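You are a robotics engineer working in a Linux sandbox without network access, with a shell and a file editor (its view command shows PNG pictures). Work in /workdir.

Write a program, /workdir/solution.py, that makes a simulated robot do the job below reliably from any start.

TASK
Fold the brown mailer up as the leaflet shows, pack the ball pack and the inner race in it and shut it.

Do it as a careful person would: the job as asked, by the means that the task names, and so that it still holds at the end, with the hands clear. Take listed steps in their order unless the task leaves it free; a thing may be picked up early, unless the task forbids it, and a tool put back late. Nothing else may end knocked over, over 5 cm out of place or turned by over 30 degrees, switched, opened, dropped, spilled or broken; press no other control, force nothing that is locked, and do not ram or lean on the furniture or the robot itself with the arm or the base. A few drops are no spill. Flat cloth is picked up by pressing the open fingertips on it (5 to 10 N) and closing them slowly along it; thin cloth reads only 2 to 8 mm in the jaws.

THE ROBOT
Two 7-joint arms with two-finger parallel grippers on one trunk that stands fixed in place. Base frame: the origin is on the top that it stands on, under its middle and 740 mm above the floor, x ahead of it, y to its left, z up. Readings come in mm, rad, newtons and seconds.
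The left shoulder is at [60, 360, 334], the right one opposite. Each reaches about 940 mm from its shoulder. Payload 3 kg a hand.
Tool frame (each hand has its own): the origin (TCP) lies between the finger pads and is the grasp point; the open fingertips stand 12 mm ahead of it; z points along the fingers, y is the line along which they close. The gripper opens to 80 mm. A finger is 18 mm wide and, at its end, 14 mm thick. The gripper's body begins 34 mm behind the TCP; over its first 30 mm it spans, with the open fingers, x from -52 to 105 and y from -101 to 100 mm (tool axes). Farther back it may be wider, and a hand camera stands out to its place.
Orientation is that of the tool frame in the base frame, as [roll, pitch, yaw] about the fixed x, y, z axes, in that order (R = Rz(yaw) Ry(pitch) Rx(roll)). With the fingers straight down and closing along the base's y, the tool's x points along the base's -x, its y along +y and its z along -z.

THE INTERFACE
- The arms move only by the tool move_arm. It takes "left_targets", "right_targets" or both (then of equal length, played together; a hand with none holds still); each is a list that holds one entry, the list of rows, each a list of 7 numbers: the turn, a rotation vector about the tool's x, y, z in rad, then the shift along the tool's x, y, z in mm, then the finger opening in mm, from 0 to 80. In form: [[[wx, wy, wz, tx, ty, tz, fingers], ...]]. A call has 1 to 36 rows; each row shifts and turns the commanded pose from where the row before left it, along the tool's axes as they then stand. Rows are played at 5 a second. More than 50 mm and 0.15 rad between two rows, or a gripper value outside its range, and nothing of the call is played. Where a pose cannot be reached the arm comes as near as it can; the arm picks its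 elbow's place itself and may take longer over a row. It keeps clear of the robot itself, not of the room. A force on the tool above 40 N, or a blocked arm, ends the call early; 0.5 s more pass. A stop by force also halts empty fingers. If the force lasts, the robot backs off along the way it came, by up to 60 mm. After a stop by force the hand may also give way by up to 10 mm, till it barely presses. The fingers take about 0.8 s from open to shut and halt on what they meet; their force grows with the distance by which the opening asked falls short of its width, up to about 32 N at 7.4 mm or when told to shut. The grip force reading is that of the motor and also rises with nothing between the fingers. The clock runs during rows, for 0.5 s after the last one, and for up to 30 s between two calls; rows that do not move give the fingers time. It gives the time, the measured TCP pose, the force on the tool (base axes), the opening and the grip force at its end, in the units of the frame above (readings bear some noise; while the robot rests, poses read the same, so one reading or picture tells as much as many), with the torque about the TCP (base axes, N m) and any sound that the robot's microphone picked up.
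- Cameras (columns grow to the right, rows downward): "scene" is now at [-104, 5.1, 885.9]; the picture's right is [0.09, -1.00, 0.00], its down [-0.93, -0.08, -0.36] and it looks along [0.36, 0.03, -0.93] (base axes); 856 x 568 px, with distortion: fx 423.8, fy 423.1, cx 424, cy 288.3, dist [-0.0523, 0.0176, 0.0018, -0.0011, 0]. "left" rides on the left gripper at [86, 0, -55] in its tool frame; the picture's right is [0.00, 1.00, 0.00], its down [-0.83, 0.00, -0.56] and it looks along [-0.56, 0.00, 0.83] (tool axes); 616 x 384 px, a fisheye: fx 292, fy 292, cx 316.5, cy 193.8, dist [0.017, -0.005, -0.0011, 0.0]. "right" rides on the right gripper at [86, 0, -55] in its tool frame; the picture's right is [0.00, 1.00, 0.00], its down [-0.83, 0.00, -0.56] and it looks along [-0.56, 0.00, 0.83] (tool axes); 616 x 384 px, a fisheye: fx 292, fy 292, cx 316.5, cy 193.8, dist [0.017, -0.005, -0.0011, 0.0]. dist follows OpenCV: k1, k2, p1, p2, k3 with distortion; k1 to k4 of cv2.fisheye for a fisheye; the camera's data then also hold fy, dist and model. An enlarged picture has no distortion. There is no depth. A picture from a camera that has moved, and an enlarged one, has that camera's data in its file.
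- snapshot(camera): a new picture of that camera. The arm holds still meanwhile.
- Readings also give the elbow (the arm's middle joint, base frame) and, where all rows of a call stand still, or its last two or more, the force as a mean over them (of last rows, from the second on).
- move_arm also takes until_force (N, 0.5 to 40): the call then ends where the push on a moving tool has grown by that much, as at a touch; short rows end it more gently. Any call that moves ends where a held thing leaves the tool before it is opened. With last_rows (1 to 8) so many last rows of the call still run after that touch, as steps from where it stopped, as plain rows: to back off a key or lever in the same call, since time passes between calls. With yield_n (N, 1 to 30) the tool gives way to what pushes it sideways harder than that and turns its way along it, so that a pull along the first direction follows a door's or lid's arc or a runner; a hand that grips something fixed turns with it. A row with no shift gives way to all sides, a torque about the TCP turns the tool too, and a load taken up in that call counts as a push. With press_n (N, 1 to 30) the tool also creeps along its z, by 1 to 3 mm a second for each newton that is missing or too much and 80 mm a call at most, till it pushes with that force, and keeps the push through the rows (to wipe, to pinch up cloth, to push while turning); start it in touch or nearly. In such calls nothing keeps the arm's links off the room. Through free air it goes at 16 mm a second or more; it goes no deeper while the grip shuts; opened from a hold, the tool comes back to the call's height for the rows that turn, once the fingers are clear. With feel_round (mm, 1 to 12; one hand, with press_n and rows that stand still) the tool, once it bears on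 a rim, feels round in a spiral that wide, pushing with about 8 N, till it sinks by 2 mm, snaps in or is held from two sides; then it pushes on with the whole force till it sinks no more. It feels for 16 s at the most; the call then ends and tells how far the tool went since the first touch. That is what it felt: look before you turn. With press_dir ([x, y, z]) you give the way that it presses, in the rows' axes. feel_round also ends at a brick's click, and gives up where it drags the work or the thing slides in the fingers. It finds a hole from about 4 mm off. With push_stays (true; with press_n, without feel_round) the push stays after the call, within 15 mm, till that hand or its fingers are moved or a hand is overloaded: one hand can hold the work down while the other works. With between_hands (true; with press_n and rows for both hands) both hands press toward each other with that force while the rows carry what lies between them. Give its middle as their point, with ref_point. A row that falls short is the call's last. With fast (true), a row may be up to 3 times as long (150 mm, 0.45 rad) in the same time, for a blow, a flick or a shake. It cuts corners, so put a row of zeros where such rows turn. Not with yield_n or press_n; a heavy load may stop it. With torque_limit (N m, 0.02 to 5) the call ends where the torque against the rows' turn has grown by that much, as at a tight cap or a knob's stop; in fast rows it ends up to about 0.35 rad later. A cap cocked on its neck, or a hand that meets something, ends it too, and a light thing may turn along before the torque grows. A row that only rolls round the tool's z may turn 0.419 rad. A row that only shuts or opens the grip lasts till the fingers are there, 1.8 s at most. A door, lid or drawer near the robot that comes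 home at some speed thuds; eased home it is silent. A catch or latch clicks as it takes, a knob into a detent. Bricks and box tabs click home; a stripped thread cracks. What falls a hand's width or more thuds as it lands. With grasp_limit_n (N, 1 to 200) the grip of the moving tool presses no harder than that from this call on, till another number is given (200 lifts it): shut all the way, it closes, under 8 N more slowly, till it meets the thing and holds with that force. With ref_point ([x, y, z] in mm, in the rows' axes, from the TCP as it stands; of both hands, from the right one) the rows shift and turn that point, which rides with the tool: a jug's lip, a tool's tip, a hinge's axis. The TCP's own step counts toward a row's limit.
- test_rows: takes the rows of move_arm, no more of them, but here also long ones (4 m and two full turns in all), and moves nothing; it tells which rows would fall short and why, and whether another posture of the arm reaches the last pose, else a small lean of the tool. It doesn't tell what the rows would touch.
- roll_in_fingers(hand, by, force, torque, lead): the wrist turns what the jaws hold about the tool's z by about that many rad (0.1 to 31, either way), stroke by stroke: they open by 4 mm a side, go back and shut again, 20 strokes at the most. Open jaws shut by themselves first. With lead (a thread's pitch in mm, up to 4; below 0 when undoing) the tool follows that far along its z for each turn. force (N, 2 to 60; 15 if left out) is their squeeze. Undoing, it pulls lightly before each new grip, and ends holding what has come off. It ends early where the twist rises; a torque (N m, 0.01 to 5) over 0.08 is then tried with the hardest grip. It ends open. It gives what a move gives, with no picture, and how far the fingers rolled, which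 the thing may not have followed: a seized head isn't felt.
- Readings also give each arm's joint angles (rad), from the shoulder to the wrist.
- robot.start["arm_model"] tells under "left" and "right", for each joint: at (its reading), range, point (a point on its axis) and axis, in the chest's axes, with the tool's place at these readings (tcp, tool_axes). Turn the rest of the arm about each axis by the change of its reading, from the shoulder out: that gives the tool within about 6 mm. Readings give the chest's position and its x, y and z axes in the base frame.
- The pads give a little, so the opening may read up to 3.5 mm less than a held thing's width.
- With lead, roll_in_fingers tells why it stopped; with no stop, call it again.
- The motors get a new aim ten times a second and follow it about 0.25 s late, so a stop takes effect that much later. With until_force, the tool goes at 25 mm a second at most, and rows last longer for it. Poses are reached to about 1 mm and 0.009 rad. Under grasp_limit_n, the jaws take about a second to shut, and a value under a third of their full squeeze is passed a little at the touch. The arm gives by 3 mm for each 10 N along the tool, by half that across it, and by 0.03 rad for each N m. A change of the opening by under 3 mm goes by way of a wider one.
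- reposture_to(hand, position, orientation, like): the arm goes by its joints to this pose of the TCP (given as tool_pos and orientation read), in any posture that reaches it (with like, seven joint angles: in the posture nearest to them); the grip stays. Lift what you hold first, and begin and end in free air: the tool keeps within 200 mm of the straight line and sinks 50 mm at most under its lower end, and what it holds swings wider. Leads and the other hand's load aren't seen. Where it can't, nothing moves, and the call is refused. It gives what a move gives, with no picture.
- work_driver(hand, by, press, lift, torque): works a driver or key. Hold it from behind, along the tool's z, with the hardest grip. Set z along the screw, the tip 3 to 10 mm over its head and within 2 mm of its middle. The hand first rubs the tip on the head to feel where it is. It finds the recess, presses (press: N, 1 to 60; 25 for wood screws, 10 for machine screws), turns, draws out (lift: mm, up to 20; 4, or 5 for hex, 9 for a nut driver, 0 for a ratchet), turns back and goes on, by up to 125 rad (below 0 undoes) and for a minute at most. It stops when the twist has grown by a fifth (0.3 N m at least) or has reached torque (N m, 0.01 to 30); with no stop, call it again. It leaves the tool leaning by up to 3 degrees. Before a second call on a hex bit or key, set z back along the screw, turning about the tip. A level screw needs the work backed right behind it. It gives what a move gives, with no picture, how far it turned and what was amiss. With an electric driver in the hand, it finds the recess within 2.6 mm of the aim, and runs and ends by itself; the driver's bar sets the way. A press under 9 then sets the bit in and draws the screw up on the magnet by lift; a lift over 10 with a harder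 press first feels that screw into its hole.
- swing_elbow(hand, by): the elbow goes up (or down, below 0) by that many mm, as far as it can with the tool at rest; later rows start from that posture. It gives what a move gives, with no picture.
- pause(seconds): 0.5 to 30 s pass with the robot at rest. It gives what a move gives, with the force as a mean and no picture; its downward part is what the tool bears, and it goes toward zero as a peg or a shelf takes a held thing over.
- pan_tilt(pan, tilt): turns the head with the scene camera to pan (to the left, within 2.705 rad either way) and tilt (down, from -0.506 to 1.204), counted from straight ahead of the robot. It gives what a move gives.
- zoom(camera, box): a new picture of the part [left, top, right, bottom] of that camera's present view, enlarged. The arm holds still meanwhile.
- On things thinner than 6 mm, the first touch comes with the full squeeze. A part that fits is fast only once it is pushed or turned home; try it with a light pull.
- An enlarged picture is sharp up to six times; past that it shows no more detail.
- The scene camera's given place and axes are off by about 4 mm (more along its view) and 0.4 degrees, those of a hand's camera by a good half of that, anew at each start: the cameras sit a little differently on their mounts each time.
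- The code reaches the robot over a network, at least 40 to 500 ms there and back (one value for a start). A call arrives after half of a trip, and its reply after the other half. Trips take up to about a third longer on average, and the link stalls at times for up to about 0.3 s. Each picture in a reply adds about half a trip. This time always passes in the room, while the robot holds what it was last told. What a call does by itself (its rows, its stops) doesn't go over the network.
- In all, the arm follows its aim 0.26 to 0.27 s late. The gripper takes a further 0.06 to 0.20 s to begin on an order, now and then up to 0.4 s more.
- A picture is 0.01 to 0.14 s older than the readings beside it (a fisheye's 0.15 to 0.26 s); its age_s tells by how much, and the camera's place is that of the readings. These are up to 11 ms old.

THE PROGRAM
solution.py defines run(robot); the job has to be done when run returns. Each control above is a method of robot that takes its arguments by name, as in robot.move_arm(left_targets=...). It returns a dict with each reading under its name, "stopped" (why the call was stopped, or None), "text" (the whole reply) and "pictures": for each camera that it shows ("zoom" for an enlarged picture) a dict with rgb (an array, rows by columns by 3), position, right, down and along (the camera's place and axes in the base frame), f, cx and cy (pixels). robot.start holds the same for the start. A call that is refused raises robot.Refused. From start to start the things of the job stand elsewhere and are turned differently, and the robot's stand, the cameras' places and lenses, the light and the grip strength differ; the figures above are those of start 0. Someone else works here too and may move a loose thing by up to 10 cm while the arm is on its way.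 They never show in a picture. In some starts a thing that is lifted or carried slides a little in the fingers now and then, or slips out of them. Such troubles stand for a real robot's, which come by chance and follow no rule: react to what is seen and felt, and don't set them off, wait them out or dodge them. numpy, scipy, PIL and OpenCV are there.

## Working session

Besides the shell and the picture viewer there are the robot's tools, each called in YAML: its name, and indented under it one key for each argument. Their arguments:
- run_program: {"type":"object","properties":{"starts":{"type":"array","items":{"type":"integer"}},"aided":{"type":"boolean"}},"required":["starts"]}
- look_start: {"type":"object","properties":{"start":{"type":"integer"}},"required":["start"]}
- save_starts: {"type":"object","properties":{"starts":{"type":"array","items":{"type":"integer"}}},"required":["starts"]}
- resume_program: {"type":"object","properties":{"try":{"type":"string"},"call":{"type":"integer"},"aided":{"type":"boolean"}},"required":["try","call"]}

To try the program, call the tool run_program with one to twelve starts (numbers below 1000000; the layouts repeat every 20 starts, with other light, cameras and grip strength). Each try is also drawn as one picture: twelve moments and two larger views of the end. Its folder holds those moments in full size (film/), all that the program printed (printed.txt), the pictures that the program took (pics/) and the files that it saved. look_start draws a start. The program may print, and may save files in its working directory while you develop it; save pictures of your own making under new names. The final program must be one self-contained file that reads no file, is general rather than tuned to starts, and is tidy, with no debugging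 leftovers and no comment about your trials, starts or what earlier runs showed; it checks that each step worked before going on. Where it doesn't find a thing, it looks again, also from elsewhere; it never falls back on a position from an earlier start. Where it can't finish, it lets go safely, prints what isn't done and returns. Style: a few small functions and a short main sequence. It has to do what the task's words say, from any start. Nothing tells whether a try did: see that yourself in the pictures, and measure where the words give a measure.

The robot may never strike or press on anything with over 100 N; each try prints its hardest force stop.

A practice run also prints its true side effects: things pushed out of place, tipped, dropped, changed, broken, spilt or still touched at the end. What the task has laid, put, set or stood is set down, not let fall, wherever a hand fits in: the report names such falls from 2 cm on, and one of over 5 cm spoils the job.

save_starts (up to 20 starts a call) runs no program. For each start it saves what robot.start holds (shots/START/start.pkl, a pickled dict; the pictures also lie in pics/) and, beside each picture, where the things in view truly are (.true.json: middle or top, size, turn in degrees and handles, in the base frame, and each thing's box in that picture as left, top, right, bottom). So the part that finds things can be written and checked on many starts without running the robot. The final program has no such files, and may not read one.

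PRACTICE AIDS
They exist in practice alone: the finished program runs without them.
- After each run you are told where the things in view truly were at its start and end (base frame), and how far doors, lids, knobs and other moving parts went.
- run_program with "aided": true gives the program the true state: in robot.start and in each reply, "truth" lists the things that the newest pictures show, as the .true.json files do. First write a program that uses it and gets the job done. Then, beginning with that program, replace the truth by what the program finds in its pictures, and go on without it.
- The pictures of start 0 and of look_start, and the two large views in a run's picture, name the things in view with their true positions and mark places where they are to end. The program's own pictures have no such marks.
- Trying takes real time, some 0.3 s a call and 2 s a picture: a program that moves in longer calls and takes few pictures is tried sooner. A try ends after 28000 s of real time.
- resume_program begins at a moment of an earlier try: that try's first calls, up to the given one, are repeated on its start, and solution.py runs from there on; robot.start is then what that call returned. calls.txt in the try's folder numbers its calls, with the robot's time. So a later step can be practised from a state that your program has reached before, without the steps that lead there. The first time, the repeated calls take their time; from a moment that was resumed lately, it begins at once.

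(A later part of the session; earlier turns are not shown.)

```bash
cd /workdir; cat dev/core.py; cat solution.py
```

```text
import numpy as np
import cv2
from scipy.spatial.transform import Rotation

X, Y, Z = np.eye(3)
LEFT, RIGHT = 1, -1
NAME = {LEFT: "left", RIGHT: "right"}
DOWN = np.diag([-1.0, 1.0, -1.0])
CELL, STIFFNESS = 535, 3.1


class Failed(Exception):
    """A step did not do what it should."""


def vec(*v):
    return np.array(v, float)


def rot(axis, degrees):
    return Rotation.from_rotvec(np.radians(degrees) * axis).as_matrix()


def lean(azimuth, pitch):
    """Fingers down, the wrist leaning by pitch toward azimuth, the camera on the other side."""
    return rot(Z, azimuth) @ rot(Y, pitch) @ DOWN


def between(a, b, step, turn):
    """Poses on the straight way from pose a to pose b, without a."""
    w = Rotation.from_matrix(a[1].T @ b[1]).as_rotvec()
    n = int(max(1, np.ceil(np.linalg.norm(b[0] - a[0]) / step), np.ceil(np.linalg.norm(w) / turn)))
    return [(a[0] + (b[0] - a[0]) * k / n, a[1] @ Rotation.from_rotvec(w * k / n).as_matrix())
            for k in range(1, n + 1)]


class Place:
    """A level frame on the table."""

    def __init__(self, x, y, heading):
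        self.at, self.heading, self.axes = vec(x, y, 0), (heading + 180) % 360 - 180, rot(Z, heading)

    def point(self, *p):
        return self.at + self.axes @ np.ravel(p)

    def local(self, p):
        return (p - self.at) @ self.axes

    def pose(self, p, axes):
        return self.point(p), self.axes @ axes

    def turned(self, degrees):
        return Place(*self.at[:2], self.heading + degrees)


class Chain:
    """The links of one arm, worked out for many postures at once."""

    def __init__(self, start, hand):
        model, chest = start["arm_model"][NAME[hand]], np.array(start["chest position"])
        self.hand, self.at, self.axis = hand, np.array(model["at"]), np.array(model["axis"])
        self.point, self.tcp = model["point"] + chest, model["tcp"] + chest
        self.tool, (self.low, self.high) = np.array(model["tool_axes"]).T, np.array(model["range"]).T

    def place(self, q):
        turn, shift, points, axes = np.tile(np.eye(3), (len(q), 1, 1)), 0, [], []
        for j in range(7):
            points.append(turn @ self.point[j] + shift)
            axes.append(turn @ self.axis[j])
            turn = turn @ Rotation.from_rotvec(np.outer(q[:, j] - self.at[j], self.axis[j])).as_matrix()
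            shift = points[-1] - turn @ self.point[j]
        return np.stack(points, 1), np.stack(axes, 1), turn @ self.tcp + shift, turn @ self.tool

    def follow(self, q, pose, steps):
        """Goes to a pose with the least turning of the joints, as the arm itself does."""
        for _ in range(steps):
            points, axes, p, tool = self.place(q)
            miss = np.hstack([(pose[0] - p) / 300, Rotation.from_matrix(pose[1] @ tool.transpose(0, 2, 1)).as_rotvec()])
            jacobian = np.concatenate([np.cross(axes, p[:, None] - points) / 300, axes], 2)
            change = jacobian @ np.linalg.solve(jacobian.transpose(0, 2, 1) @ jacobian + 1e-4 * np.eye(6), miss[..., None])
            q = q + change[..., 0] / np.maximum(1, abs(change).max(1) / 0.4)
        return q, np.linalg.norm(miss, axis=1)

    def balls(self, q):
        """Middles and radii of balls that fill the arm, from the upper arm to the hand."""
        points, axes, p, tool = self.place(q)
        elbow, wrist, flange = points[:, 3], points[:, 4], points[:, 6]
        fore = axes[:, 4] * np.sign(((wrist - elbow) * axes[:, 4]).sum(1, keepdims=True))
        bulge = 70 * axes[:, 5]
        middles = [(points[:, 1] + points[:, 2]) / 2, points[:, 2], elbow, wrist - 300 * fore, wrist - 170 * fore + bulge,
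                   wrist + bulge, wrist, flange - 130 * tool[..., 2], flange - 30 * tool[..., 2]]
        middles += [p + tool @ v for v in ([0, 75, -62], [0, -75, -62], [0, 0, -55], [94, 0, -66])]
        return np.stack(middles, 1), vec(65, 65, 85, 62, 50, 48, 55, 50, 48, 28, 28, 40, 24)

    def room(self, q, others):
        """The least clearance, in mm, to the joints' stops, the cell, the mast and the other arm."""
        middles, radii = self.balls(q)
        x, y, z = np.moveaxis(middles, 2, 0)
        foot = np.hypot(np.hypot(x - self.point[0, 0], abs(y) - abs(self.point[0, 1])), np.maximum(z - 334, 0))
        gaps = [CELL - abs(y) - radii, np.hypot(x, y) - 55 - radii, np.maximum(x + 96, z - 400) - radii,
                (np.maximum(z, x - 412) - radii)[:, :9] + 10, (foot - 80 - radii)[:, 3:], y[:, 2:3] * self.hand - 190,
                150 * np.minimum(q - self.low, self.high - q) - 10,
                (np.linalg.norm(middles[:, :, None] - others[0], axis=3) - radii[:, None] - others[1]).min(2)]
        return np.hstack(gaps).min(1)

    def best_posture(self, now, poses, others):
        """The posture at the first pose that leaves most room on the way there and through the other poses."""
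        seeds = np.random.default_rng(0).uniform([-1.3, 0, -1.3, 1.8, -1.4, 0.3, -3.4], [1.6, 0.8, 1.6, 2.8, 1.4, 1.8, 1.9], (160, 7))
        first, miss = self.follow(np.vstack([now, seeds]), poses[0], 25)
        first = first[miss < 0.003]
        if not len(first):
            raise Failed("a pose is out of reach")
        room, start = np.full(len(first), 45.0), self.place(now[None])[2]
        for share in np.linspace(0.15, 1, 7):
            q = now + share * (first - now)
            astray = np.linalg.norm(self.place(q)[2] - start - share * (poses[0][0] - start), axis=1)
            room = np.minimum.reduce([room, self.room(q, others) + 40 * (1 - share), 110 - astray])
        q = first
        for a, b in zip(poses, poses[1:]):
            for pose in between(a, b, 40, 0.2):
                q, miss = self.follow(q, pose, 3)
                room = np.minimum.reduce([room, self.room(q, others), 45 - 3000 * np.maximum(miss - 0.003, 0)])
        return first[np.argmax(room - 2 * np.linalg.norm(first - now, axis=1) - 3 * abs(first[:, 2]))]


class Arms:
    """Keeps the commanded poses and plays ways through (position, axes[, opening]) stops."""

    def __init__(self, robot):
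        self.robot, self.reading = robot, robot.start
        self.chain = {h: Chain(robot.start, h) for h in NAME}
        self.aim = {h: self.pose(h) for h in NAME}
        self.opening = {h: float(np.clip(self.read(h, "finger_gap"), 0, 80)) for h in NAME}
        self.bearing = set()

    def read(self, hand, what):
        return np.array(self.reading[f"{NAME[hand]}_{what}"], float)

    def pose(self, hand):
        return self.read(hand, "tool_pos"), Rotation.from_euler("xyz", self.read(hand, "orientation")).as_matrix()

    def rows(self, hand, stops, step, turn):
        rows = []
        for stop in stops:
            way = between(self.aim[hand], stop, step, turn)
            opening = stop[2] if len(stop) > 2 else self.opening[hand]
            for k, (p, axes) in enumerate(way, 1):
                p0, axes0 = self.aim[hand]
                gap = self.opening[hand] + (opening - self.opening[hand]) * k / len(way)
                rows.append([*Rotation.from_matrix(axes0.T @ axes).as_rotvec(), *(p - p0) @ axes0, gap])
                self.aim[hand] = p, axes
            self.opening[hand] = opening
        return np.array(rows)

    def play(self, ways, step=40, turn=0.13, **options):
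        """Returns whether a touch that was asked for ended the move."""
        ways = {**{h: [self.aim[h]] for h in self.bearing}, **ways}
        rows = {h: self.rows(h, stops, step, turn) for h, stops in ways.items()}
        count = max(map(len, rows.values()))
        for h, r in rows.items():
            rows[h] = np.vstack([r] + [r[-1] * np.eye(7)[6]] * (count - len(r)))
        for k in range(0, count, 36):
            targets = {f"{NAME[h]}_targets": [r[k:k + 36].tolist()] for h, r in rows.items()}
            self.reading = self.robot.move_arm(**targets, **options)
            stopped = self.reading["stopped"] or ("out of reach" if "out of reach" in self.reading["text"] else None)
            if stopped:
                break
        for h in NAME:
            if stopped or h not in ways:
                self.aim[h] = self.pose(h)
        if stopped and "as much as was asked" not in stopped:
            raise Failed(stopped)
        return bool(stopped)

    def go(self, hand, *stops, **options):
        return self.play({hand: stops}, **options)

    def shifted(self, hand, *by):
        return self.aim[hand][0] + np.ravel(by), self.aim[hand][1]

    def fingers(self, hand, opening, **options):
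        self.go(hand, *[(*self.aim[hand], opening)] * 4, **options)
        return float(self.read(hand, "finger_gap"))

    def touch_down(self, hand, depth, force=2.5):
        if not self.go(hand, self.shifted(hand, 0, 0, -depth), step=0.7, until_force=force):
            raise Failed("nothing under the fingers")

    def press(self, hand, force):
        """Bears down on what the hand touches, and keeps that up while the other hand works."""
        self.go(hand, self.shifted(hand, 0, 0, -force / STIFFNESS), step=0.7)
        self.bearing.add(hand)

    def prepare(self, hand, pose, *later):
        """Goes to a pose through free air, in a posture that suits the later ones."""
        others = self.chain[-hand].balls(self.read(-hand, "joint angles")[None])
        like = self.chain[hand].best_posture(self.read(hand, "joint angles"), [pose, *later], others)
        self.reading = self.robot.reposture_to(
            hand=NAME[hand], position=pose[0].tolist(), like=like.tolist(),
            orientation=Rotation.from_matrix(pose[1]).as_euler("xyz").tolist())
        self.aim.update({h: self.pose(h) for h in NAME if h not in self.bearing})


def fingertip(axes, toward, opening=0):
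    """From the TCP to the fingers' corner that stands out most in a direction."""
    side = np.tanh(6 * (toward @ axes))
    return axes @ vec(8 * side[0], (13 + opening / 2) * side[1], 11.5)
import sys; sys.path.insert(0,'/workdir/dev')
from drive import *
def run(robot):
    arms,eyes=begin(robot)
    try:
        rest(arms,LEFT,RIGHT)
        raise_front_wall(arms,eyes.flat_blank()); turn_round(arms,eyes,eyes.flat_blank())
        raise_back_wall(arms,eyes.box())
        rest(arms,LEFT,RIGHT)
        box=station(eyes,LEFT); grip_front_wall(arms,RIGHT,eyes.box(),42,box); eyes.box()
        fold_ears(arms,LEFT,box,{1:24}); let_go(arms,RIGHT,box); rest(arms,LEFT,RIGHT)
        box=station(eyes,RIGHT); grip_front_wall(arms,LEFT,eyes.box(),84,box); eyes.box()
        fold_ears(arms,RIGHT,box,{-1:0,1:26}); eyes.box()
        arms.robot.chunk=8
        brace_back_wall(arms,LEFT,box); arms.robot.snapshot(camera='right')
        roll_side(arms,RIGHT,box); print(arms.reading['text'][:300])
        arms.robot.snapshot(camera='right')
        let_go(arms,LEFT,box); rest(arms,LEFT,RIGHT)
    except Failed as e: print('FAILED',e)
    eyes.box()
```

```bash
cd /workdir; cat dev/job.py; cat dev/drive.py
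```

```text
from core import *

FRONT, SIDE, WALL, GRIP = 56.5, 93.0, 65.0, 37.5


def rest(arms, *hands):
    for hand in hands:
        arms.prepare(hand, (vec(540, 290 * hand, 330), DOWN))


def nudge(arms, blank, side, degrees):
    """Pushes one side flap forward by its back edge, so that the blank swings about its other side."""
    hand, edge, pivot = -side, vec(-53.5, 178 * side, 0), vec(-68, -99 * side, 0)
    start = blank.point(edge - 16 * X)
    axes = lean(hand * np.interp(abs(start[1]), [100, 180], [0, 25]), 40)
    tip = fingertip(axes, -Z)
    start = start - tip
    arms.prepare(hand, (start + vec(170, 0, 130), axes), (start, axes), (start + 200 * X, axes))
    arms.go(hand, (start + 30 * Z, axes, 0), (start + 5 * Z, axes))
    arms.touch_down(hand, 9, force=2)
    height = (arms.aim[hand][0][2] + 0.9 + tip[2]) * Z
    way = [arms.shifted(hand, 0, 0, 0.9)]
    for a in np.linspace(0, degrees, 2 + int(degrees / 3)):
        way.append((blank.point(pivot + rot(Z, -side * a) @ (edge - 5 * X - pivot)) - tip + height, axes))
    arms.go(hand, *way, step=9)
    arms.go(hand, arms.shifted(hand, -6, 0, 12), arms.shifted(hand, 80, 0, 190))
    rest(arms, hand)


def bring_to_edge(arms, eyes):
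    """Walks the flat blank forward till its front wall juts out over the table's edge."""
    for _ in range(7):
        blank = eyes.flat_blank()
        short = eyes.edge - 62 - 68 - blank.point(-68, 0, 0)[0]
        if short < 18 and abs(blank.heading) < 12:
            return blank
        swing = max(np.degrees(short / 99), abs(blank.heading))
        beyond = min((swing - abs(blank.heading)) / 2, 24)
        nudge(arms, blank, LEFT if blank.heading > 0 else RIGHT, abs(blank.heading) + (beyond if beyond > 5 else 2 * beyond))
    raise Failed("the blank did not come to the table's edge")


def hold_down(arms, hand, place, point, pitch, force=18):
    """Bears on the base with both fingertips, 60 mm apart."""
    p, axes = place.pose(point, pitch)
    p = p - fingertip(axes, -Z)
    arms.prepare(hand, (p + 130 * Z, axes), (p, axes))
    arms.go(hand, (p + 100 * Z, axes, 60), (p + 5 * Z, axes))
    arms.touch_down(hand, 9)
    arms.press(hand, force)


def lift_off(arms, hand):
    arms.bearing.discard(hand)
    arms.go(hand, arms.shifted(hand, 0, 0, 12), arms.shifted(hand, 0, 0, 115))


def raise_front_wall(arms, blank):
    hand = max(NAME, key=lambda h: blank.point(110, 76 * h, 0)[0])

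    def behind(angle, radius=54):
        axes = lean(33 * hand, np.interp(angle, [30, 110], [85, 55]))
        swing = blank.axes @ rot(Y, -angle)
        spot = blank.point(FRONT, 76 * hand, 1.5) + swing @ vec(radius, 0, -1.5)
        return spot - fingertip(axes, swing @ vec(-0.2, 0, 1)), axes

    hold_down(arms, -hand, blank, (-10, 40 * hand, 3), lean(0, -15))
    p, axes = behind(0)
    arms.prepare(hand, (p + vec(60, 40 * hand, 130), axes), *map(behind, range(0, 113, 28)))
    arms.go(hand, (p + vec(45, 30 * hand, -10), axes, 0), (p - 8 * Z, axes))
    arms.go(hand, *map(behind, range(0, 113, 4)))
    arms.go(hand, *map(behind, range(104, 40, -8)), (behind(48)[0] + vec(50, 30 * hand, 20), behind(48)[1]))
    lift_off(arms, -hand)
    arms.go(hand, arms.shifted(hand, 0, 0, 110))
    rest(arms, hand, -hand)


def grip_front_wall(arms, hand, box, offset, *goals):
    """Grips the standing front wall, offset from its middle, and slides the box through the goals. The box's x points to its lid."""
    way = [Place(*box.point(-12, 0, 0)[:2], box.heading)]
    for goal in goals:
        last, turn = way[-1], (goal.heading - way[-1].heading + 180) % 360 - 180
        count = 1 + int(max(abs(turn) / 4, np.linalg.norm(goal.at - last.at) / 10))
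        way += [Place(*(last.at + k * (goal.at - last.at))[:2], last.heading + k * turn) for k in np.arange(1, count + 1) / count]
    way = [place.pose((-FRONT, offset * hand, GRIP), lean(-90 * hand, -10)) for place in way]
    p, axes = way[0]
    beside = p - box.axes @ vec(0, 15 * hand, 0)
    arms.prepare(hand, (beside + 210 * Z, axes), *way)
    arms.go(hand, (beside + 70 * Z, axes, 50), (beside + 8 * Z, axes), (beside + 8 * Z, axes), ((beside + p) / 2 + 8 * Z, axes), (p + 8 * Z, axes))
    arms.go(hand, *[(p + 8 * Z, axes, 8)] * 4, (p + 4 * Z, axes), (p, axes), (p, axes))
    if not 0.5 < arms.fingers(hand, 0) < 6:
        raise Failed("the front wall is not in the fingers")
    arms.go(hand, *way, (way[-1][0] - 1.5 * Z, way[-1][1]))
    arms.bearing.add(hand)


def let_go(arms, hand, box):
    arms.bearing.discard(hand)
    p, axes = arms.pose(hand)
    out = -box.axes[:, 0]
    arms.go(hand, (p + 2 * Z, axes, 20), (p + 5 * Z + 8 * out, axes, 50), (p + 8 * Z + 16 * out, axes, 60), (p + 10 * Z + 16 * out, axes),
            (p + 92 * Z + 30 * out, axes))


def turn_round(arms, eyes, blank):
    x = eyes.edge - 105
    grip_front_wall(arms, RIGHT, blank.turned(180), 42, Place(x + 25, 0, 170), Place(x + 25, 0, 90), Place(x, 60, 0))
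    let_go(arms, RIGHT, Place(x, 60, 0))


def raise_back_wall(arms, box):
    def behind(angle):
        swing, axes = rot(Y, -angle), lean(70, 85)
        spot = vec(FRONT, 120, 1.5) + swing @ vec(135, 0, -1.5)
        return box.pose(spot - fingertip(axes, swing @ vec(0, -0.2, 1)), axes)

    hold_down(arms, RIGHT, box, (-20, 10, 3), lean(0, -10))
    p, axes = behind(0)
    arms.prepare(LEFT, (p + vec(50, 30, 140), axes), *map(behind, range(0, 111, 22)))
    arms.go(LEFT, (p + vec(30, 40, -25), axes, 0), (p - 25 * Z, axes))
    arms.go(LEFT, *map(behind, range(0, 111, 5)))
    arms.go(LEFT, *map(behind, range(104, 35, -6)))
    arms.go(LEFT, arms.shifted(LEFT, 30, 70, 0), arms.shifted(LEFT, 30, 90, 110))
    lift_off(arms, RIGHT)


def station(eyes, side):
    return Place(eyes.edge - 70, 0, -35 * side)


def fold_ear(arms, hand, box, end, slant):
    """end: 1 at the back wall, -1 at the front wall. slant: how many degrees that wall leans outward."""
    axes, out = lean(90 * hand, 70), 38 * np.tan(np.radians(slant))

    def at(inward, y, opening=0):
        """Puts the middle of the fingertips there; inward counts from the wall's foot."""
        return (*box.pose(vec(end * (FRONT - inward), y * hand, 39) - 12 * axes[:, 2], axes), opening)

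    gap = 11 + out / 3
    arms.go(hand, at(-30 - out, 190), at(-30 - out, 160), at(-28 - out, 129))
    arms.go(hand, at(0, 129), at(33, 126), at(36, 110), at(35, 97), step=9)
    middle = 3 - out
    arms.go(hand, at(20 - out / 2, 98, 28), at(middle, 98, 66), at(middle, 98, 66), at(middle, 72, 66), step=9)
    arms.go(hand, *[at(middle, 72, opening) for opening in (55, 44, 33, 24, gap, gap, gap)])
    arms.go(hand, at(middle, 72, 30), at(middle, 72, 50), at(middle, 120, 50), at(middle, 190), step=20)


def fold_ears(arms, hand, box, slants):
    arms.prepare(hand, *[box.pose(p, lean(90 * hand, 70)) for p in ((70 * min(slants), 215 * hand, 150), (-55, 85 * hand, 43), (70, 85 * hand, 43))])
    for end, slant in slants.items():
        fold_ear(arms, hand, box, end, slant)


def brace_back_wall(arms, holder, box, sink=3.5, beyond=1.5):
    """One hand pushes the lid upright; the holder tilts till its body keeps the back ear, and so the back wall, in place."""
    hand, axes = -holder, lean(-90 * holder, 70)

    def behind(angle, y=122):
        return box.pose(vec(FRONT, y * hand, 0) + rot(Y, -angle) @ vec(135, 0, -16) - 12 * axes[:, 2], axes)

    arms.go(hand, (*behind(45, 200), 0), behind(45))
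    arms.go(hand, *map(behind, range(48, 94, 3)))
    p, tool = box.pose((-FRONT + 1.5, 84 * holder, GRIP - sink), rot(Y, 5 + beyond) @ lean(-90 * holder, -10))
    arms.go(holder, (p, tool), turn=0.012)
    arms.go(hand, behind(80), behind(80, 230))


def roll_side(arms, hand, box):
    def at(y, z, tilt=0, opening=80):
        """Puts the middle of the inner fingertip there."""
        axes = rot(X, -hand * tilt) @ DOWN
        return (*box.pose(vec(-6, y * hand, z) - axes @ vec(0, -(7 + opening / 2) * hand, 12), axes), opening)

    def under(angle):
        spot = vec(0, SIDE, 1.5) + rot(X, angle) @ vec(0, np.interp(angle, [30, 90], [123, 112]), -9)
        return at(*spot[1:], np.interp(angle, [0, 50, 95], [50, 50, 0]), np.interp(angle, [50, 90], [0, 80]))

    arms.prepare(hand, at(270, 110, 50, 0), under(0), under(45), under(90), at(50, 80), at(76, 32, 0, 11))
    arms.go(hand, at(255, -11, 50, 0), at(217, -11, 50, 0))
    arms.go(hand, *map(under, range(0, 96, 5)))
    arms.go(hand, at(85, 113), at(70, 105), at(58, 92), at(52, 78), at(50, 64), at(52, 50, 0, 70), at(56, 38, 0, 50), at(60, 32, 0, 36), step=7)
    arms.go(hand, at(66, 32, 0, 23), at(72, 32, 0, 16), at(76, 32, 0, 11), step=3)
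    arms.go(hand, at(76, 26, 0, 11), at(76, 22, 0, 11), step=0.8)
    arms.fingers(hand, 0)
    arms.go(hand, at(62, 32, 0, 40), at(62, 32, 0, 40), at(62, 130, 0, 40))
import sys,os,traceback; sys.path.insert(0,'/workdir/dev')
from job import *
import job, core, lib
np.set_printoptions(precision=1,suppress=True,linewidth=200)
class Spy:
    """logs each call"""
    chunk=0
    def __init__(s,robot,level=1): s.r=robot; s.start=robot.start; s.n=0; s.Refused=robot.Refused; s.level=level; s.last=robot.start
    def __getattr__(s,name):
        f=getattr(s.r,name)
        def call(**kw):
            keys=[k for k in kw if k.endswith('_targets')]
            if name=='move_arm' and s.chunk and len(kw[keys[0]][0])>s.chunk and 'press_n' not in kw and 'until_force' not in kw:
                for i in range(0,len(kw[keys[0]][0]),s.chunk):
                    r=call(**{**kw,**{k:[kw[k][0][i:i+s.chunk]] for k in keys}})
                    if r['stopped']: break
                return r
            r=f(**kw); s.n+=1; s.last=r
            st=[x.name for x in traceback.extract_stack() if x.filename.endswith('job.py')]; ln=[x.lineno for x in traceback.extract_stack() if x.filename.endswith('job.py')]
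            hs=[h for h in ('left','right') if h+'_targets' in kw or kw.get('hand')==h]
            t=' '.join('%s p%s F%s g%.1f %s'%(h[0],np.round(r[h+'_tool_pos'],1).tolist(),str(np.round(r[h+'_force']).astype(int).tolist())+('T%.2f'%np.linalg.norm(r[h+'_wrist_torque']) if np.linalg.norm(r.get(h+'_wrist_torque',0))>0.15 else ''),r[h+'_finger_gap'],np.round(r[h+'_joint angles'],1).tolist() if name!='move_arm' else '') for h in hs).replace(', ',',')
            txt=r.get('text','') or ''; snd=[l for l in txt.split('\n') if any(w in l.lower() for w in ('sound','heard','short','not reach','click','micro'))]
            with open('log.txt','a') as o: print(s.n,'%.0f'%r.get('time',0),name[:4],'%s:%s'%(st[-1][:12],ln[-1]) if st else '',t,(r.get('stopped') or '')[:75],*snd,'|',brief(r),file=o)
            return r
        return call
SH={'front wall':'F','back wall':'B','lid':'L','tuck':'T','tuck flap':'T','front ear':'fe','back ear':'be','outer wall':'o','wall top':'t','inner wall':'i','lid wing':'w'}
def brief(r):
    T=lib.truth(r); out=[]
    for n,t in T.items():
        if 'now' in t and abs(t['now'])>=2.5:
            w=n.split(); out.append((w[0][0]+SH.get(' '.join(w[1:]),n) if w[0] in('left','right') else SH.get(n,n))+'%.0f'%t['now'])
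    b=T.get('base')
    return ' '.join(out)+(' @%.0f,%.0f,%.0f y%.0f t%.0f'%(*b['centre'],b['yaw']%360,b['tilt']) if b else '')
EDGE={}
class TrueEyes:
    def __init__(s,arms,edge=400): s.arms=arms; s.edge=edge
    def flat_blank(s):
        r=s.arms.robot.snapshot(camera='scene'); B=lib.fitbox(r) if max([abs(t.get('now',0)) for t in lib.truth(r).values()])<3 else lib.truebox(r)
        return Place(B.o[0],B.o[1],np.degrees(np.arctan2(B.R[1,0],B.R[0,0])))
    def box(s): return s.flat_blank().turned(180)

def begin(robot,edge=400):
    arms=Arms(Spy(robot))
    for h in NAME:
        if arms.opening[h]<5: arms.opening[h]=0
    return arms,TrueEyes(arms,edge)
```

```bash
cd /workdir; cat dev/twin.py; cat dev/t4.py; cat dev/t2.py; cat dev/lg.sh; cat dev/lib.py
```

```text
"""Rough offline stand-in (floating hands + my guess of the card) for checking motion geometry."""
import mujoco, copy
from lib import *
from ghost import Track,fk,where
from PIL import Image, ImageDraw
from scipy.spatial import ConvexHull
def rect(x0,x1,y0,y1): return [(x0,y0),(x1,y0),(x1,y1),(x0,y1)]
def mir(P,sx,sy): return [(x*sx,y*sy) for x,y in P]
PAN={'base':(None,(0,0),None,0,[rect(-56.5,56.5,-85,85)]+[mir(r,1,s) for s in (1,-1) for r in (rect(-56.5,56.5,89.5,93),rect(-18,18,85,89.5),rect(42,56.5,85,89.5),rect(-56.5,-42,85,89.5))]),
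 'front wall':('base',(56.5,0),(0,-1,0),180,[rect(56.5,122.5,-90,90)]),
 'back wall':('base',(-56.5,0),(0,1,0),180,[rect(-121.5,-56.5,-90,90)]),
 'lid':('back wall',(-121.5,0),(0,1,0),165,[rect(-232,-121.5,-82.5,82.5)]),
 'tuck':('lid',(-232,0),(0,1,0),155,[[(-232,-77.5),(-232,77.5),(-266,77.5),(-284,70),(-291,52),(-291,-52),(-284,-70),(-266,-77.5)]])}
for n,s in (('right',1),('left',-1)):
    ear=[(60,89.5),(120,89.5),(119,118),(104,143),(60,143)]
    PAN[n+' front ear']=('front wall',(89.5,89.5*s),(s,0,0),60,[mir(ear,1,s)])
    PAN[n+' back ear']=('back wall',(-89.5,89.5*s),(s,0,0),60,[mir(ear,-1,s)])
    PAN[n+' outer wall']=('base',(0,93*s),(s,0,0),117,[mir(rect(-58.5,58.5,93,158),1,s)])
    PAN[n+' wall top']=(n+' outer wall',(0,158*s),(s,0,0),110,[mir(rect(-54,54,158,165),1,s)])
    PAN[n+' inner wall']=(n+' wall top',(0,165*s),(s,0,0),108,[mir([(-54,165),(54,165),(51.5,228.3),(-51.5,228.3)],1,s)])
    PAN[n+' lid wing']=('lid',(-175,82.5*s),(s,0,0),100,[mir([(-125,82.5),(-127,97),(-134,112),(-149,128),(-171,138),(-206,138),(-226,88),(-226,82.5)],1,s)])
def fmt(v): return ' '.join('%.6g'%x for x in np.ravel(v))
def boxpts(x,y,z): return [(a,b,c) for a in x for b in y for c in z]
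HANDG={'body':boxpts((-20,20),(-102,102),(-110,-34)),'blackbox':boxpts((-52,-20),(-17,17),(-82,-45)),'camera':boxpts((76,112),(-18,18),(-84,-48)),
 'bracket':boxpts((20,80),(-15,15),(-100,-75)),'link7':[(46*np.cos(a),46*np.sin(a),z) for a in np.arange(12)*np.pi/6 for z in (-110,-290)]}
FING={'tip':boxpts((-9,9),(0,14.5),(-6,10.6))+boxpts((-7.6,7.6),(1.2,13.1),(12,)),'stem':boxpts((-9,9),(8,14.5),(-6,))+boxpts((-10.5,10.5),(14,26),(-22,-34))}
def build(edge,items):
    meshes=[]; V={}
    def geom(name,pts,extra):
        pts=A(pts,float); V[name]=pts; meshes.append('<mesh name="%s" vertex="%s"/>'%(name,fmt(pts/1000))); return '<geom name="%s" type="mesh" mesh="%s" %s/>'%(name,name,extra)
    def panel(n):
        par,piv,ax,L,polys=PAN[n]; o=A(piv,float)-(A(PAN[par][1]) if par else 0)
        s='<body name="%s" pos="%s 0">'%(n,fmt(o/1000))+('<joint name="%s" axis="%s" armature="2e-5" damping="0.002"/>'%(n,fmt(ax)) if par else '<joint type="free" armature="0" damping="0"/>')
        for k,P in enumerate(polys):
            P=A(P,float)-piv; pts=[(x,y,z) for x,y in P for z in (-1.5,1.5)]; ex='density="170" priority="1" friction="0.35" contype="1" conaffinity="7"'
            if len(P)==4 and len(set(P[:,0]))==2:
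                V['%s/%d'%(n,k)]=A(pts); s+='<geom name="%s/%d" type="box" pos="%s 0" size="%s 0.0015" %s/>'%(n,k,fmt(P.mean(0)/1000),fmt(np.ptp(P,axis=0)/2000),ex)
            else: s+=geom('%s/%d'%(n,k),pts,ex)
        return s+''.join(panel(c) for c in PAN if PAN[c][0]==n)+'</body>'
    body=panel('base'); eq=''
    for h,ct,ca in (('left',2,5),('right',4,3)):
        ex='contype="%d" conaffinity="%d" mass="0" friction="1"'%(ct,ca)
        body+='<body name="H%s" gravcomp="1"><freejoint/><inertial pos="0 0 0" mass="3" diaginertia=".02 .02 .02"/>'%h+''.join(geom('H%s %s'%(h,k),v,ex) for k,v in HANDG.items())
        for s in (1,-1):
            body+='<body name="H%s%d" gravcomp="1"><joint name="H%s%d" type="slide" axis="0 %d 0" range="0 0.04" damping="60" armature="0.3"/><inertial pos="0 0 0" mass=".02" diaginertia="1e-5 1e-5 1e-5"/>'%(h,s,h,s,s)+''.join(geom('H%s %s%d'%(h,k,s),A(v)*[1,s,1],ex) for k,v in FING.items())+'</body>'
        body+='</body>'; eq+='<joint joint1="H%s1" joint2="H%s-1" solref="0.004 1"/>'%(h,h)
    V['table']=A(boxpts((-100,edge),(-480,525),(-40,0)),float)
    for n,(p,yaw,pts,m) in items.items():
        body+='<body name="%s" pos="%s" euler="0 0 %g"><freejoint/>%s</body>'%(n,fmt(A(p)/1000),np.radians(yaw),geom(n,pts,'mass="%g" friction="0.6" contype="1" conaffinity="7"'%m))
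    xml='''<mujoco><compiler angle="radian"/><option timestep="0.001" integrator="implicitfast" cone="elliptic" impratio="10"><flag multiccd="enable"/></option>
<default><geom solref="0.003 1" solimp="0.98 0.999 0.0005"/></default><asset>%s</asset><worldbody><geom name="table" type="box" pos="%s" size="%s" contype="1" conaffinity="7"/>%s</worldbody><equality>%s</equality></mujoco>'''%(''.join(meshes),fmt(V['table'].mean(0)/1000),fmt(np.ptp(V['table'],axis=0)/2000),body,eq)
    return mujoco.MjModel.from_xml_string(xml),V
class Twin:
    class Refused(Exception): pass
    def __init__(s,x=230,y=0,yaw=90,edge=400,items=None,setk=0.585):
        s.m,s.V=build(edge,items or {}); s.d=mujoco.MjData(s.m); m,d=s.m,s.d; s.setk=setk; s.items=list(items or {})
        s.names=[n for n in PAN if n!='base']; s.j=A([m.joint(n).id for n in s.names]); s.qa=m.jnt_qposadr[s.j]; s.L=A([PAN[n][3] for n in s.names])/180
        s.tmax=np.zeros(len(s.j)); s.tr=np.zeros(len(s.j)); s.place(x,y,yaw)
        s.cmd={}; s.gap={h:80. for h in HANDS}; s.lim={h:32. for h in HANDS}; s.stay={}; s.F={h:np.zeros(3) for h in HANDS}; s.hits={}; s.frames=[]; s.trace=[]; s.lock={}
        s.H={h:(m.body('H'+h).id,m.jnt_qposadr[m.body('H'+h).jntadr[0]],m.body('H'+h).dofadr[0]) for h in HANDS}
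        s.T=Track()
        for h in HANDS: s.put(h,*fk(h,s.T.q[h]),80)
        s.bad=A([m.geom(i).name.startswith('H') and 'tip' not in m.geom(i).name and 'stem' not in m.geom(i).name for i in range(m.ngeom)]); s.ish=A([m.geom(i).name.startswith('H') for i in range(m.ngeom)])
        mujoco.mj_forward(m,d); s.start=s.reply(None)
    def place(s,x,y,yaw): s.d.qpos[:7]=[x/1000,y/1000,0.0015,*Rot.from_euler('z',yaw-90,degrees=True).as_quat()[[3,0,1,2]]]
    def crease(s,**kw):
        for n,a in kw.items():
            i=s.names.index(n.replace('_',' ')); s.tmax[i]=a; s.tr[i]=max(0,s.setk*a-6); s.d.qpos[s.qa[i]]=np.radians(s.tr[i])
    def put(s,h,p,R,gap=None):
        _,q,v=s.H[h]; s.d.qpos[q:q+7]=[*(p/1000),*Rot.from_matrix(R).as_quat()[[3,0,1,2]]]; s.d.qvel[v:v+6]=0; s.cmd[h]=(A(p,float),R)
        if gap is not None: s.d.qpos[q+7:q+9]=gap/2000; s.gap[h]=gap
        mujoco.mj_forward(s.m,s.d)
    def pose(s,h): b=s.H[h][0]; return s.d.xpos[b]*1000,s.d.xmat[b].reshape(3,3).copy()
    def tick(s):
        m,d=s.m,s.d; th=np.degrees(d.qpos[s.qa]); s.tmax=np.maximum(s.tmax,th); k=s.setk
        s.tr=np.minimum(np.maximum(s.tr,k*th-6),k*th+np.maximum(0.26*s.tmax,6)+(k-0.585)*0)
        top=np.maximum(s.tmax,10); K=np.interp(top,[10,55,86,114],[.28,.27,.19,.17])*s.L/np.radians(top-np.maximum(0,k*top-6))
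        m.jnt_stiffness[s.j]=K; m.qpos_spring[s.qa]=np.radians(s.tr)
        for n in ('left','right'):
            i=[s.names.index(n+w) for w in (' outer wall',' wall top',' inner wall')]
            if n not in s.lock:
                b=m.body(n+' inner wall').id; sg=1 if n=='right' else -1; e=d.xmat[1].reshape(3,3).T@(d.xpos[b]+d.xmat[b].reshape(3,3)@[0,.067*sg,0]-d.xpos[1])*1000
                if th[i].sum()>250 and e[1]*sg>85 and e[2]<1: s.lock[n]=d.time; print('  [click %s]'%n)
            if n in s.lock: m.jnt_stiffness[s.j[i]]=15; m.qpos_spring[s.qa[i]]=np.pi/2; m.dof_armature[m.jnt_dofadr[s.j[i]]]=1e-4
        for h in HANDS:
            b,q,v=s.H[h]; p,R=s.pose(h); c,C=s.cmd[h]; e=R.T@(c-p); f=R@(e*[6.7,6.7,3.3]); E=C@R.T
            w=0.5*A([E[2,1]-E[1,2],E[0,2]-E[2,0],E[1,0]-E[0,1]]); vel=s.vel.get(h,(0,0)) if hasattr(s,'vel') else (0,0)
            f=f+220*(vel[0]-d.qvel[v:v+3]); d.xfrc_applied[b,:3]=f; d.xfrc_applied[b,3:]=33*w+1.4*(vel[1]-R@d.qvel[v+3:v+6])
            s.F[h]+=(-f-s.F[h])*0.05
            g=np.clip((s.gap[h]/2000-d.qpos[q+7])*(8650 if s.gap[h]>0.1 else 1e5),-s.lim[h],32); d.qfrc_applied[v+6:v+8]=g if abs(g)<3.2 or d.qvel[v+6]*np.sign(g)<0.045 else np.sign(g)*3
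        mujoco.mj_step(m,d,2)
    def watch(s):
        d=s.d
        for c in d.contact:
            a,b=c.geom
            if c.dist<0 and (s.bad[a] or s.bad[b] or (s.ish[a] and s.ish[b] and s.m.geom(a).name[:3]!=s.m.geom(b).name[:3])): s.hits.setdefault((s.m.geom(a).name,s.m.geom(b).name),round(d.time,1))
    def glide(s,goal,T,press=None,until=None):
        n=int(round(T/0.002)); p0={h:s.cmd[h] for h in goal}; w={h:Rot.from_matrix(goal[h][1]@p0[h][1].T).as_rotvec() for h in goal}
        dR={h:Rot.from_rotvec(w[h]/n).as_matrix() for h in goal}; dp={h:(goal[h][0]-p0[h][0])/n for h in goal}; s.vel={h:(dp[h]/2,w[h]/T) for h in goal}
        for k in range(n):
            for h in goal: s.cmd[h]=(s.cmd[h][0]+dp[h],dR[h]@s.cmd[h][1])
            for h,(dv,f) in (press or {}).items(): s.cmd[h]=(s.cmd[h][0]+dv*np.clip(2*(f+s.F[h]@dv),-16,16)*0.002,s.cmd[h][1])
            s.tick()
            if k%10==0:
                s.watch()
                for h in HANDS:
                    if np.linalg.norm(s.F[h])>40: s.vel={}; return 'stopped: %s hand force passed its limit at 40 N'%h
                for h in goal:
                    if until and np.linalg.norm(s.F[h]-until[1][h])>until[0]: s.vel={}; return 'changed by as much as was asked'
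        s.vel={}
    def move_arm(s,left_targets=None,right_targets=None,until_force=None,press_n=None,press_dir=None,push_stays=False,grasp_limit_n=None,**kw):
        rows={h:t[0] for h,t in (('left',left_targets),('right',right_targets)) if t}; why=None
        for h in HANDS:
            if h in rows: s.stay.pop(h,None); s.lim[h]=min(32,grasp_limit_n or s.lim[h])
            elif h not in s.stay: s.cmd[h]=s.pose(h)
        press={h:(s.cmd[h][1]@unit(press_dir or [0,0,1]),press_n) for h in rows} if press_n else {}; f0={h:s.F[h].copy() for h in HANDS}
        for k in range(len(next(iter(rows.values())))):
            goal={}
            for h in rows:
                r=A(rows[h][k]); p,R=s.cmd[h]; assert np.linalg.norm(r[3:6])<=50 and (np.linalg.norm(r[:3])<=0.15 or (np.linalg.norm(r[:2])<1e-6 and abs(r[2])<0.42)),r
                goal[h]=(p+R@r[3:6],R@Rot.from_rotvec(r[:3]).as_matrix()); s.gap[h]=r[6]
            T=max([0.2]+[np.linalg.norm(rows[h][k][3:6])/25 for h in rows if until_force])
            why=s.glide(goal,T,{**s.stay,**press},until_force and (until_force,f0)); [s.T.row(h,*s.cmd[h]) for h in rows]
            if s.film: s.snap()
            if why:
                for h in rows: s.cmd[h]=s.pose(h)
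                break
        s.glide({},0.5,{**s.stay,**press})
        if push_stays: s.stay.update(press)
        return s.reply(why)
    film=False
    def pause(s,seconds): s.glide({},min(seconds,1),s.stay); return s.reply(None)
    def snapshot(s,camera): return s.reply(None)
    def reposture_to(s,hand,position,orientation,like=None):
        s.stay.pop(hand,None)
        for pose in s.T.joint_way(hand,A(position,float),Rot.from_euler('xyz',orientation).as_matrix(),like):
            s.put(hand,*pose); s.glide({},0.02,s.stay)
            for c in s.d.contact:
                if any(s.m.geom(g).name.startswith('H'+hand) for g in c.geom): s.hits.setdefault(('transit',*[s.m.geom(g).name for g in c.geom]),0)
        return s.reply(None)
    def reply(s,why):
        d=s.d; r={'time':d.time,'stopped':why,'text':'','pictures':{}}
        for h in HANDS:
            p,R=s.pose(h); r.update({h+'_tool_pos':p,h+'_orientation':Rot.from_matrix(R).as_euler('xyz'),h+'_force':s.F[h].copy(),h+'_finger_gap':d.qpos[s.H[h][1]+7]*2000,h+'_joint angles':[.2,0,.1,2.1,0,1,.3]})
        R=d.xmat[1].reshape(3,3); T=[{'name':'brown mailer','centre':(d.xpos[1]*1000).round(1).tolist(),'yaw':round(90+np.degrees(np.arctan2(R[1,0],R[0,0])),1),'tilt':round(np.degrees(np.arccos(min(1,R[2,2]))))}]
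        T+=[{'name':'brown mailer '+n,'now':np.degrees(d.qpos[a]),'pivot':d.body(n).xpos*1000} for n,a in zip(s.names,s.qa)]
        T+=[{'name':n,'centre':(d.body(n).xpos*1000).round(1).tolist(),'yaw':np.degrees(np.arctan2(d.body(n).xmat[3],d.body(n).xmat[0]))} for n in s.items]
        r['truth']=T
        if s.hits: print('  [hits]',where(),s.hits); s.hits={}
        return s.T.fill(r)
    def snap(s):
        s.frames.append((s.d.time,{n:(s.d.xmat[b].reshape(3,3)@v.T).T+s.d.xpos[b]*1000 for n,v in s.V.items() for b in [s.m.geom(n).bodyid[0]]}))
    def state(s): return pickle.dumps((s.d.qpos.copy(),s.tmax,s.tr,s.cmd,s.gap,s.lim,s.stay,s.lock,s.T.q))
    def restore(s,b):
        q,s.tmax,s.tr,s.cmd,s.gap,s.lim,s.stay,s.lock,s.T.q=pickle.loads(b); s.d.qpos[:len(q)]=q; s.d.qvel[:]=0; mujoco.mj_forward(s.m,s.d); s.start=s.reply(None)
def draw(fr,az,el,c,W=400,H=330,sc=0.8):
    t,G=fr; a,e=np.radians([az,el]); v=A([np.cos(e)*np.cos(a),np.cos(e)*np.sin(a),np.sin(e)]); r=A([-np.sin(a),np.cos(a),0]); u=np.cross(v,r)
    img=np.full((H,W,3),235,np.uint8); zb=np.full((H,W),-1e9,np.float32); yy,xx=np.mgrid[:H,:W]
    for n,P in G.items():
        col=(90,90,95) if n=='table' else (120,160,230) if n.startswith('Hl') else (120,210,140) if n.startswith('Hr') else (230,120,80) if 'ear' in n or 'wing' in n else (215,175,115) if '/' in n else (200,60,200)
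        Q=np.c_[(P-c)@r*sc+W/2,H/2-(P-c)@u*sc,(P-c)@v]; hull=ConvexHull(P)
        for f,q in zip(hull.simplices,hull.equations):
            if q[:3]@v<=1e-3: continue
            mk=np.zeros((H,W),np.uint8); cv2.fillConvexPoly(mk,np.round(Q[f,:2]*16).astype(np.int32),1,shift=4); mk=mk>0
            if not mk.any(): continue
            try: k=np.linalg.solve(np.c_[Q[f,:2],np.ones(3)],Q[f,2])
            except Exception: continue
            z=np.clip(k[0]*xx[mk]+k[1]*yy[mk]+k[2],Q[f,2].min(),Q[f,2].max()); w=z>zb[mk]; iy,ix=yy[mk][w],xx[mk][w]; zb[iy,ix]=z[w]; img[iy,ix]=A(col)*(0.62+0.38*(q[:3]@unit(v+0.6*u+0.5*r)))
    im=Image.fromarray(img); ImageDraw.Draw(im).text((3,3),'%.1f'%t,fill='red'); return im
def sheet(frames,views,c,n=8,cols=4,out='/workdir/pics/t.png',**kw):
    idx=np.unique(np.linspace(0,len(frames)-1,n).round().astype(int)); ims=[draw(frames[i],*v,A(c,float),**kw) for v in views for i in idx]; w,h=ims[0].size
    S=Image.new('RGB',(w*cols,h*((len(ims)+cols-1)//cols)))
    for k,im in enumerate(ims): S.paste(im,(k%cols*w,k//cols*h))
    S.save(out)
if __name__=='__main__':
    import time
    T=Twin(); T.crease(front_wall=140,back_wall=140); t=time.time(); r=T.pause(1); print(time.time()-t,angles(r)); T.snap(); t=time.time(); sheet(T.frames,[(30,30),(90,10)],[300,0,100],sc=0.5); print(time.time()-t)
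from drive import *
import twin,time,sys
if os.path.exists('log.txt'): os.remove('log.txt')
T=twin.Twin(335,10,90+float(sys.argv[1]),400); T.film=True
arms=Arms(Spy(T)); eyes=TrueEyes(arms)
try:
    rest(arms,LEFT,RIGHT)
    raise_front_wall(arms,eyes.flat_blank()); twin.sheet(T.frames[30:],[(-60,25)],[380,0,60],n=12,sc=0.7,out='/workdir/pics/t0.png')
    turn_round(arms,eyes,eyes.flat_blank()); T.frames=[]
    raise_back_wall(arms,eyes.box()); rest(arms,LEFT,RIGHT)
except Failed as e: print('FAILED',e)
open('/tmp/s4.pkl','wb').write(T.state())
twin.sheet(T.frames,[(60,25)],[330,60,80],n=12,sc=0.7)
from drive import *
import twin,time
if os.path.exists('log.txt'): os.remove('log.txt')
T=twin.Twin(330,0,270+20,400); T.crease(front_wall=125,back_wall=116,left_back_ear=158,right_front_ear=158,right_back_ear=158); T.film=True
arms=Arms(Spy(T)); eyes=TrueEyes(arms)
try:
    rest(arms,LEFT,RIGHT)
    box=station(eyes,RIGHT); grip_front_wall(arms,LEFT,eyes.box(),84,box); 
    arms.prepare(RIGHT,box.pose((70,-215,150),lean(-90,70)),box.pose((70,-85,43),lean(-90,70))); arms.go(RIGHT,box.pose((70,-200,43),lean(-90,70)));T.frames=[]
    brace_back_wall(arms,LEFT,box)
    T.frames=[]; roll_side(arms,RIGHT,box); let_go(arms,LEFT,box)
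except Failed as e: print('FAILED',e)
open('/tmp/s2.pkl','wb').write(T.state())
#!/bin/bash
# lg.sh [from] [to] : log of the newest run
d=$(ls -d /workdir/runs/* | tail -1); echo $d; sed -n "${1:-1},${2:-\$}p" $d/log.txt | cut -c1-330
import numpy as np, json, pickle, cv2
from scipy.spatial.transform import Rotation as Rot, Slerp
np.set_printoptions(precision=1, suppress=True, linewidth=160)
A=np.array
def unit(v):
    v=A(v,float); return v/np.linalg.norm(v)
def frame(z,y=None,x=None):
    z=unit(z)
    if y is not None:
        y=A(y,float); y=unit(y-z*(y@z)); x=np.cross(y,z)
    else:
        x=A(x,float); x=unit(x-z*(x@z)); y=np.cross(z,x)
    return np.column_stack([x,y,z])
def rot(axis,deg): return Rot.from_rotvec(unit(axis)*np.radians(deg)).as_matrix()
DOWN=frame([0,0,-1],[0,1,0])
HANDS=('left','right')
class Bot:
    def __init__(s,robot):
        s.robot=robot; s.r=robot.start; s.cmd={}; s.gap={}
        for h in HANDS:
            s.cmd[h]=s.pose(h); s.gap[h]=float(np.clip(s.r[h+'_finger_gap'],0,80))
    def pose(s,h): return A(s.r[h+'_tool_pos'],float), Rot.from_euler('xyz',s.r[h+'_orientation']).as_matrix()
    def force(s,h): return A(s.r[h+'_force'])
    def rows(s,h,poses,gaps):
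        p,R=s.cmd[h]; out=[]
        for (q,Q),g in zip(poses,gaps):
            out.append([*Rot.from_matrix(R.T@Q).as_rotvec(),*(R.T@(q-p)),float(g)]); p,R=q,Q
        return [[float(v) for v in r] for r in out]
    def line(s,h,p,R=None,step=40,turn=0.13,n=None,start=None):
        p0,R0=start or s.cmd[h]; p=A(p,float); R=R0 if R is None else R
        w=Rot.from_matrix(R0.T@R).as_rotvec()
        n=n or max(1,int(np.ceil(max(np.linalg.norm(p-p0)/step,np.linalg.norm(w)/turn))))
        return [(p0+(p-p0)*k/n,R0@Rot.from_rotvec(w*k/n).as_matrix()) for k in range(1,n+1)]
    def play(s,paths,gaps=None,**kw):
        gaps=gaps or {}
        n=max(len(v) for v in paths.values())
        for k in range(0,n,36):
            args={}
            for h,P in paths.items():
                P=list(P)+[P[-1]]*(n-len(P))
                g=gaps.get(h,s.gap[h]); g=list(g)+[g[-1]]*(n-len(g)) if np.ndim(g) else [g]*n
                args[h+'_targets']=[s.rows(h,P[k:k+36],g[k:k+36])]
                s.cmd[h]=P[k:k+36][-1]; s.gap[h]=g[k:k+36][-1]
            for h in HANDS:
                if h not in paths: s.cmd[h]=s.pose(h)
            s.r=s.robot.move_arm(**args,**kw)
            if 'press_n' in kw:
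                for h in paths: s.cmd[h]=s.pose(h)
            if s.r['stopped']:
                if 'as much as was asked' not in s.r['stopped']: print('STOPPED',s.r['stopped'][:90])
                for h in paths: s.cmd[h]=s.pose(h)
                break
        return s.r
    def go(s,h,p,R=None,gap=None,step=40,turn=0.13,**kw):
        return s.play({h:s.line(h,p,R,step,turn)},{} if gap is None else {h:gap},**kw)
    def show(s,tag=''):
        for h in HANDS:
            p,R=s.pose(h); q,Q=s.cmd[h]
            print(tag,h,p,'err',p-q,'%.1f'%np.degrees(Rot.from_matrix(R.T@Q).magnitude()),'F',s.force(h),'gap',s.r[h+'_finger_gap'],'q',np.round(s.r[h+'_joint angles'],2).tolist())
def project(c,X):
    d=A(X,float)-A(c['position']); x,y,z=d@A(c['right']),d@A(c['down']),d@A(c['along'])
    k=c.get('dist'); fy=c.get('fy',c['f'])
    if c.get('model')=='fisheye':
        r=np.hypot(x,y)+1e-9; t=np.arctan2(r,z); td=t*(1+k[0]*t**2+k[1]*t**4+k[2]*t**6+k[3]*t**8); u,v=x/r*td,y/r*td
    else:
        u,v=x/z,y/z
        if k is not None:
            r2=u*u+v*v; m=1+k[0]*r2+k[1]*r2**2+k[4]*r2**3
            u,v=u*m+2*k[2]*u*v+k[3]*(r2+2*u*u), v*m+k[2]*(r2+2*v*v)+2*k[3]*u*v
    return np.stack([u*c['f']+c['cx'],v*fy+c['cy']],-1)
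def ray(c,uv):
    uv=A(uv,float); K=A([[c['f'],0,c['cx']],[0,c.get('fy',c['f']),c['cy']],[0,0,1]]); P=uv.reshape(-1,1,2)
    if c.get('model')=='fisheye': n=cv2.fisheye.undistortPoints(P,K,A(c['dist'],float))
    else: n=cv2.undistortPoints(P,K,A(c.get('dist',np.zeros(5)),float))
    n=n.reshape(uv.shape); return n[...,:1]*A(c['right'])+n[...,1:]*A(c['down'])+A(c['along'])
def onplane(c,uv,z):
    d=ray(c,uv); P=A(c['position']); return P+d*((z-P[2])/d[...,2:])
def load(path):
    j=json.load(open(path+'.json')); j['rgb']=cv2.imread(path+'.png')[...,::-1].copy(); return j
def save(name,rgb): cv2.imwrite(name,np.ascontiguousarray(rgb[...,::-1]))
def truth(r): return {t['name'].replace('brown mailer','').strip() or 'base':t for t in r.get('truth',[])}
def angles(r):
    T=truth(r); s=' '.join('%s=%.0f'%(''.join(w[0] for w in n.split()),t['now']) for n,t in T.items() if 'now' in t)
    b=T.get('base'); return s+(' | base %s yaw %s tilt %s'%(b['centre'],b['yaw'],b['tilt']) if b else '')
class Box:
    def __init__(s,x,y,yaw): s.o=A([x,y,0.]); s.R=rot([0,0,1],yaw-90)
    def P(s,*p): return s.o+s.R@A(p if len(p)==3 else p[0],float)
    def loc(s,p): return s.R.T@(A(p)-s.o)
def truebox(r):
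    t=truth(r); b=t['base']; return Box(b['centre'][0],b['centre'][1],b['yaw'])
def via(b,h,*poses,step=40,turn=0.13):
    out=[]; st=b.cmd[h]
    for p,R in poses:
        out+=b.line(h,p,R,step,turn,start=st); st=out[-1]
    return out
PIV={'front wall':(56.5,0),'back wall':(-56.5,0),'right outer wall':(0,93),'left outer wall':(0,-93)}
FLAT={'front wall':(56.5,0),'back wall':(-56.5,0),'right outer wall':(0,93),'left outer wall':(0,-93),'right wall top':(0,158),'left wall top':(0,-158),'right inner wall':(0,165),'left inner wall':(0,-165),'right front ear':(89.5,89.5),'left front ear':(89.5,-89.5),'right back ear':(-89.5,89.5),'left back ear':(-89.5,-89.5),'lid':(-121.5,0)}
def fitbox(r,table=FLAT):
    T=truth(r); a=[(0,0)]+[table[n] for n in T if n in table]; q=[T['base']['centre'][:2]]+[T[n]['pivot'][:2] for n in T if n in table]
    a=A(a,float)@[1,1j]; q=A(q,float)@[1,1j]
    w=np.exp(1j*np.angle(((q-q.mean())*np.conj(a-a.mean())).sum())) if len(a)>2 else np.exp(1j*np.radians(T['base']['yaw']-90))
    o=q.mean()-w*a.mean()
    return Box(o.real,o.imag,90+np.degrees(np.angle(w)))
def tip(R,n,gap=0):
    m=R.T@unit(n); return R@A([8*np.tanh(m[0]*6),(13+gap/2)*np.tanh(m[1]*6),12])
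```

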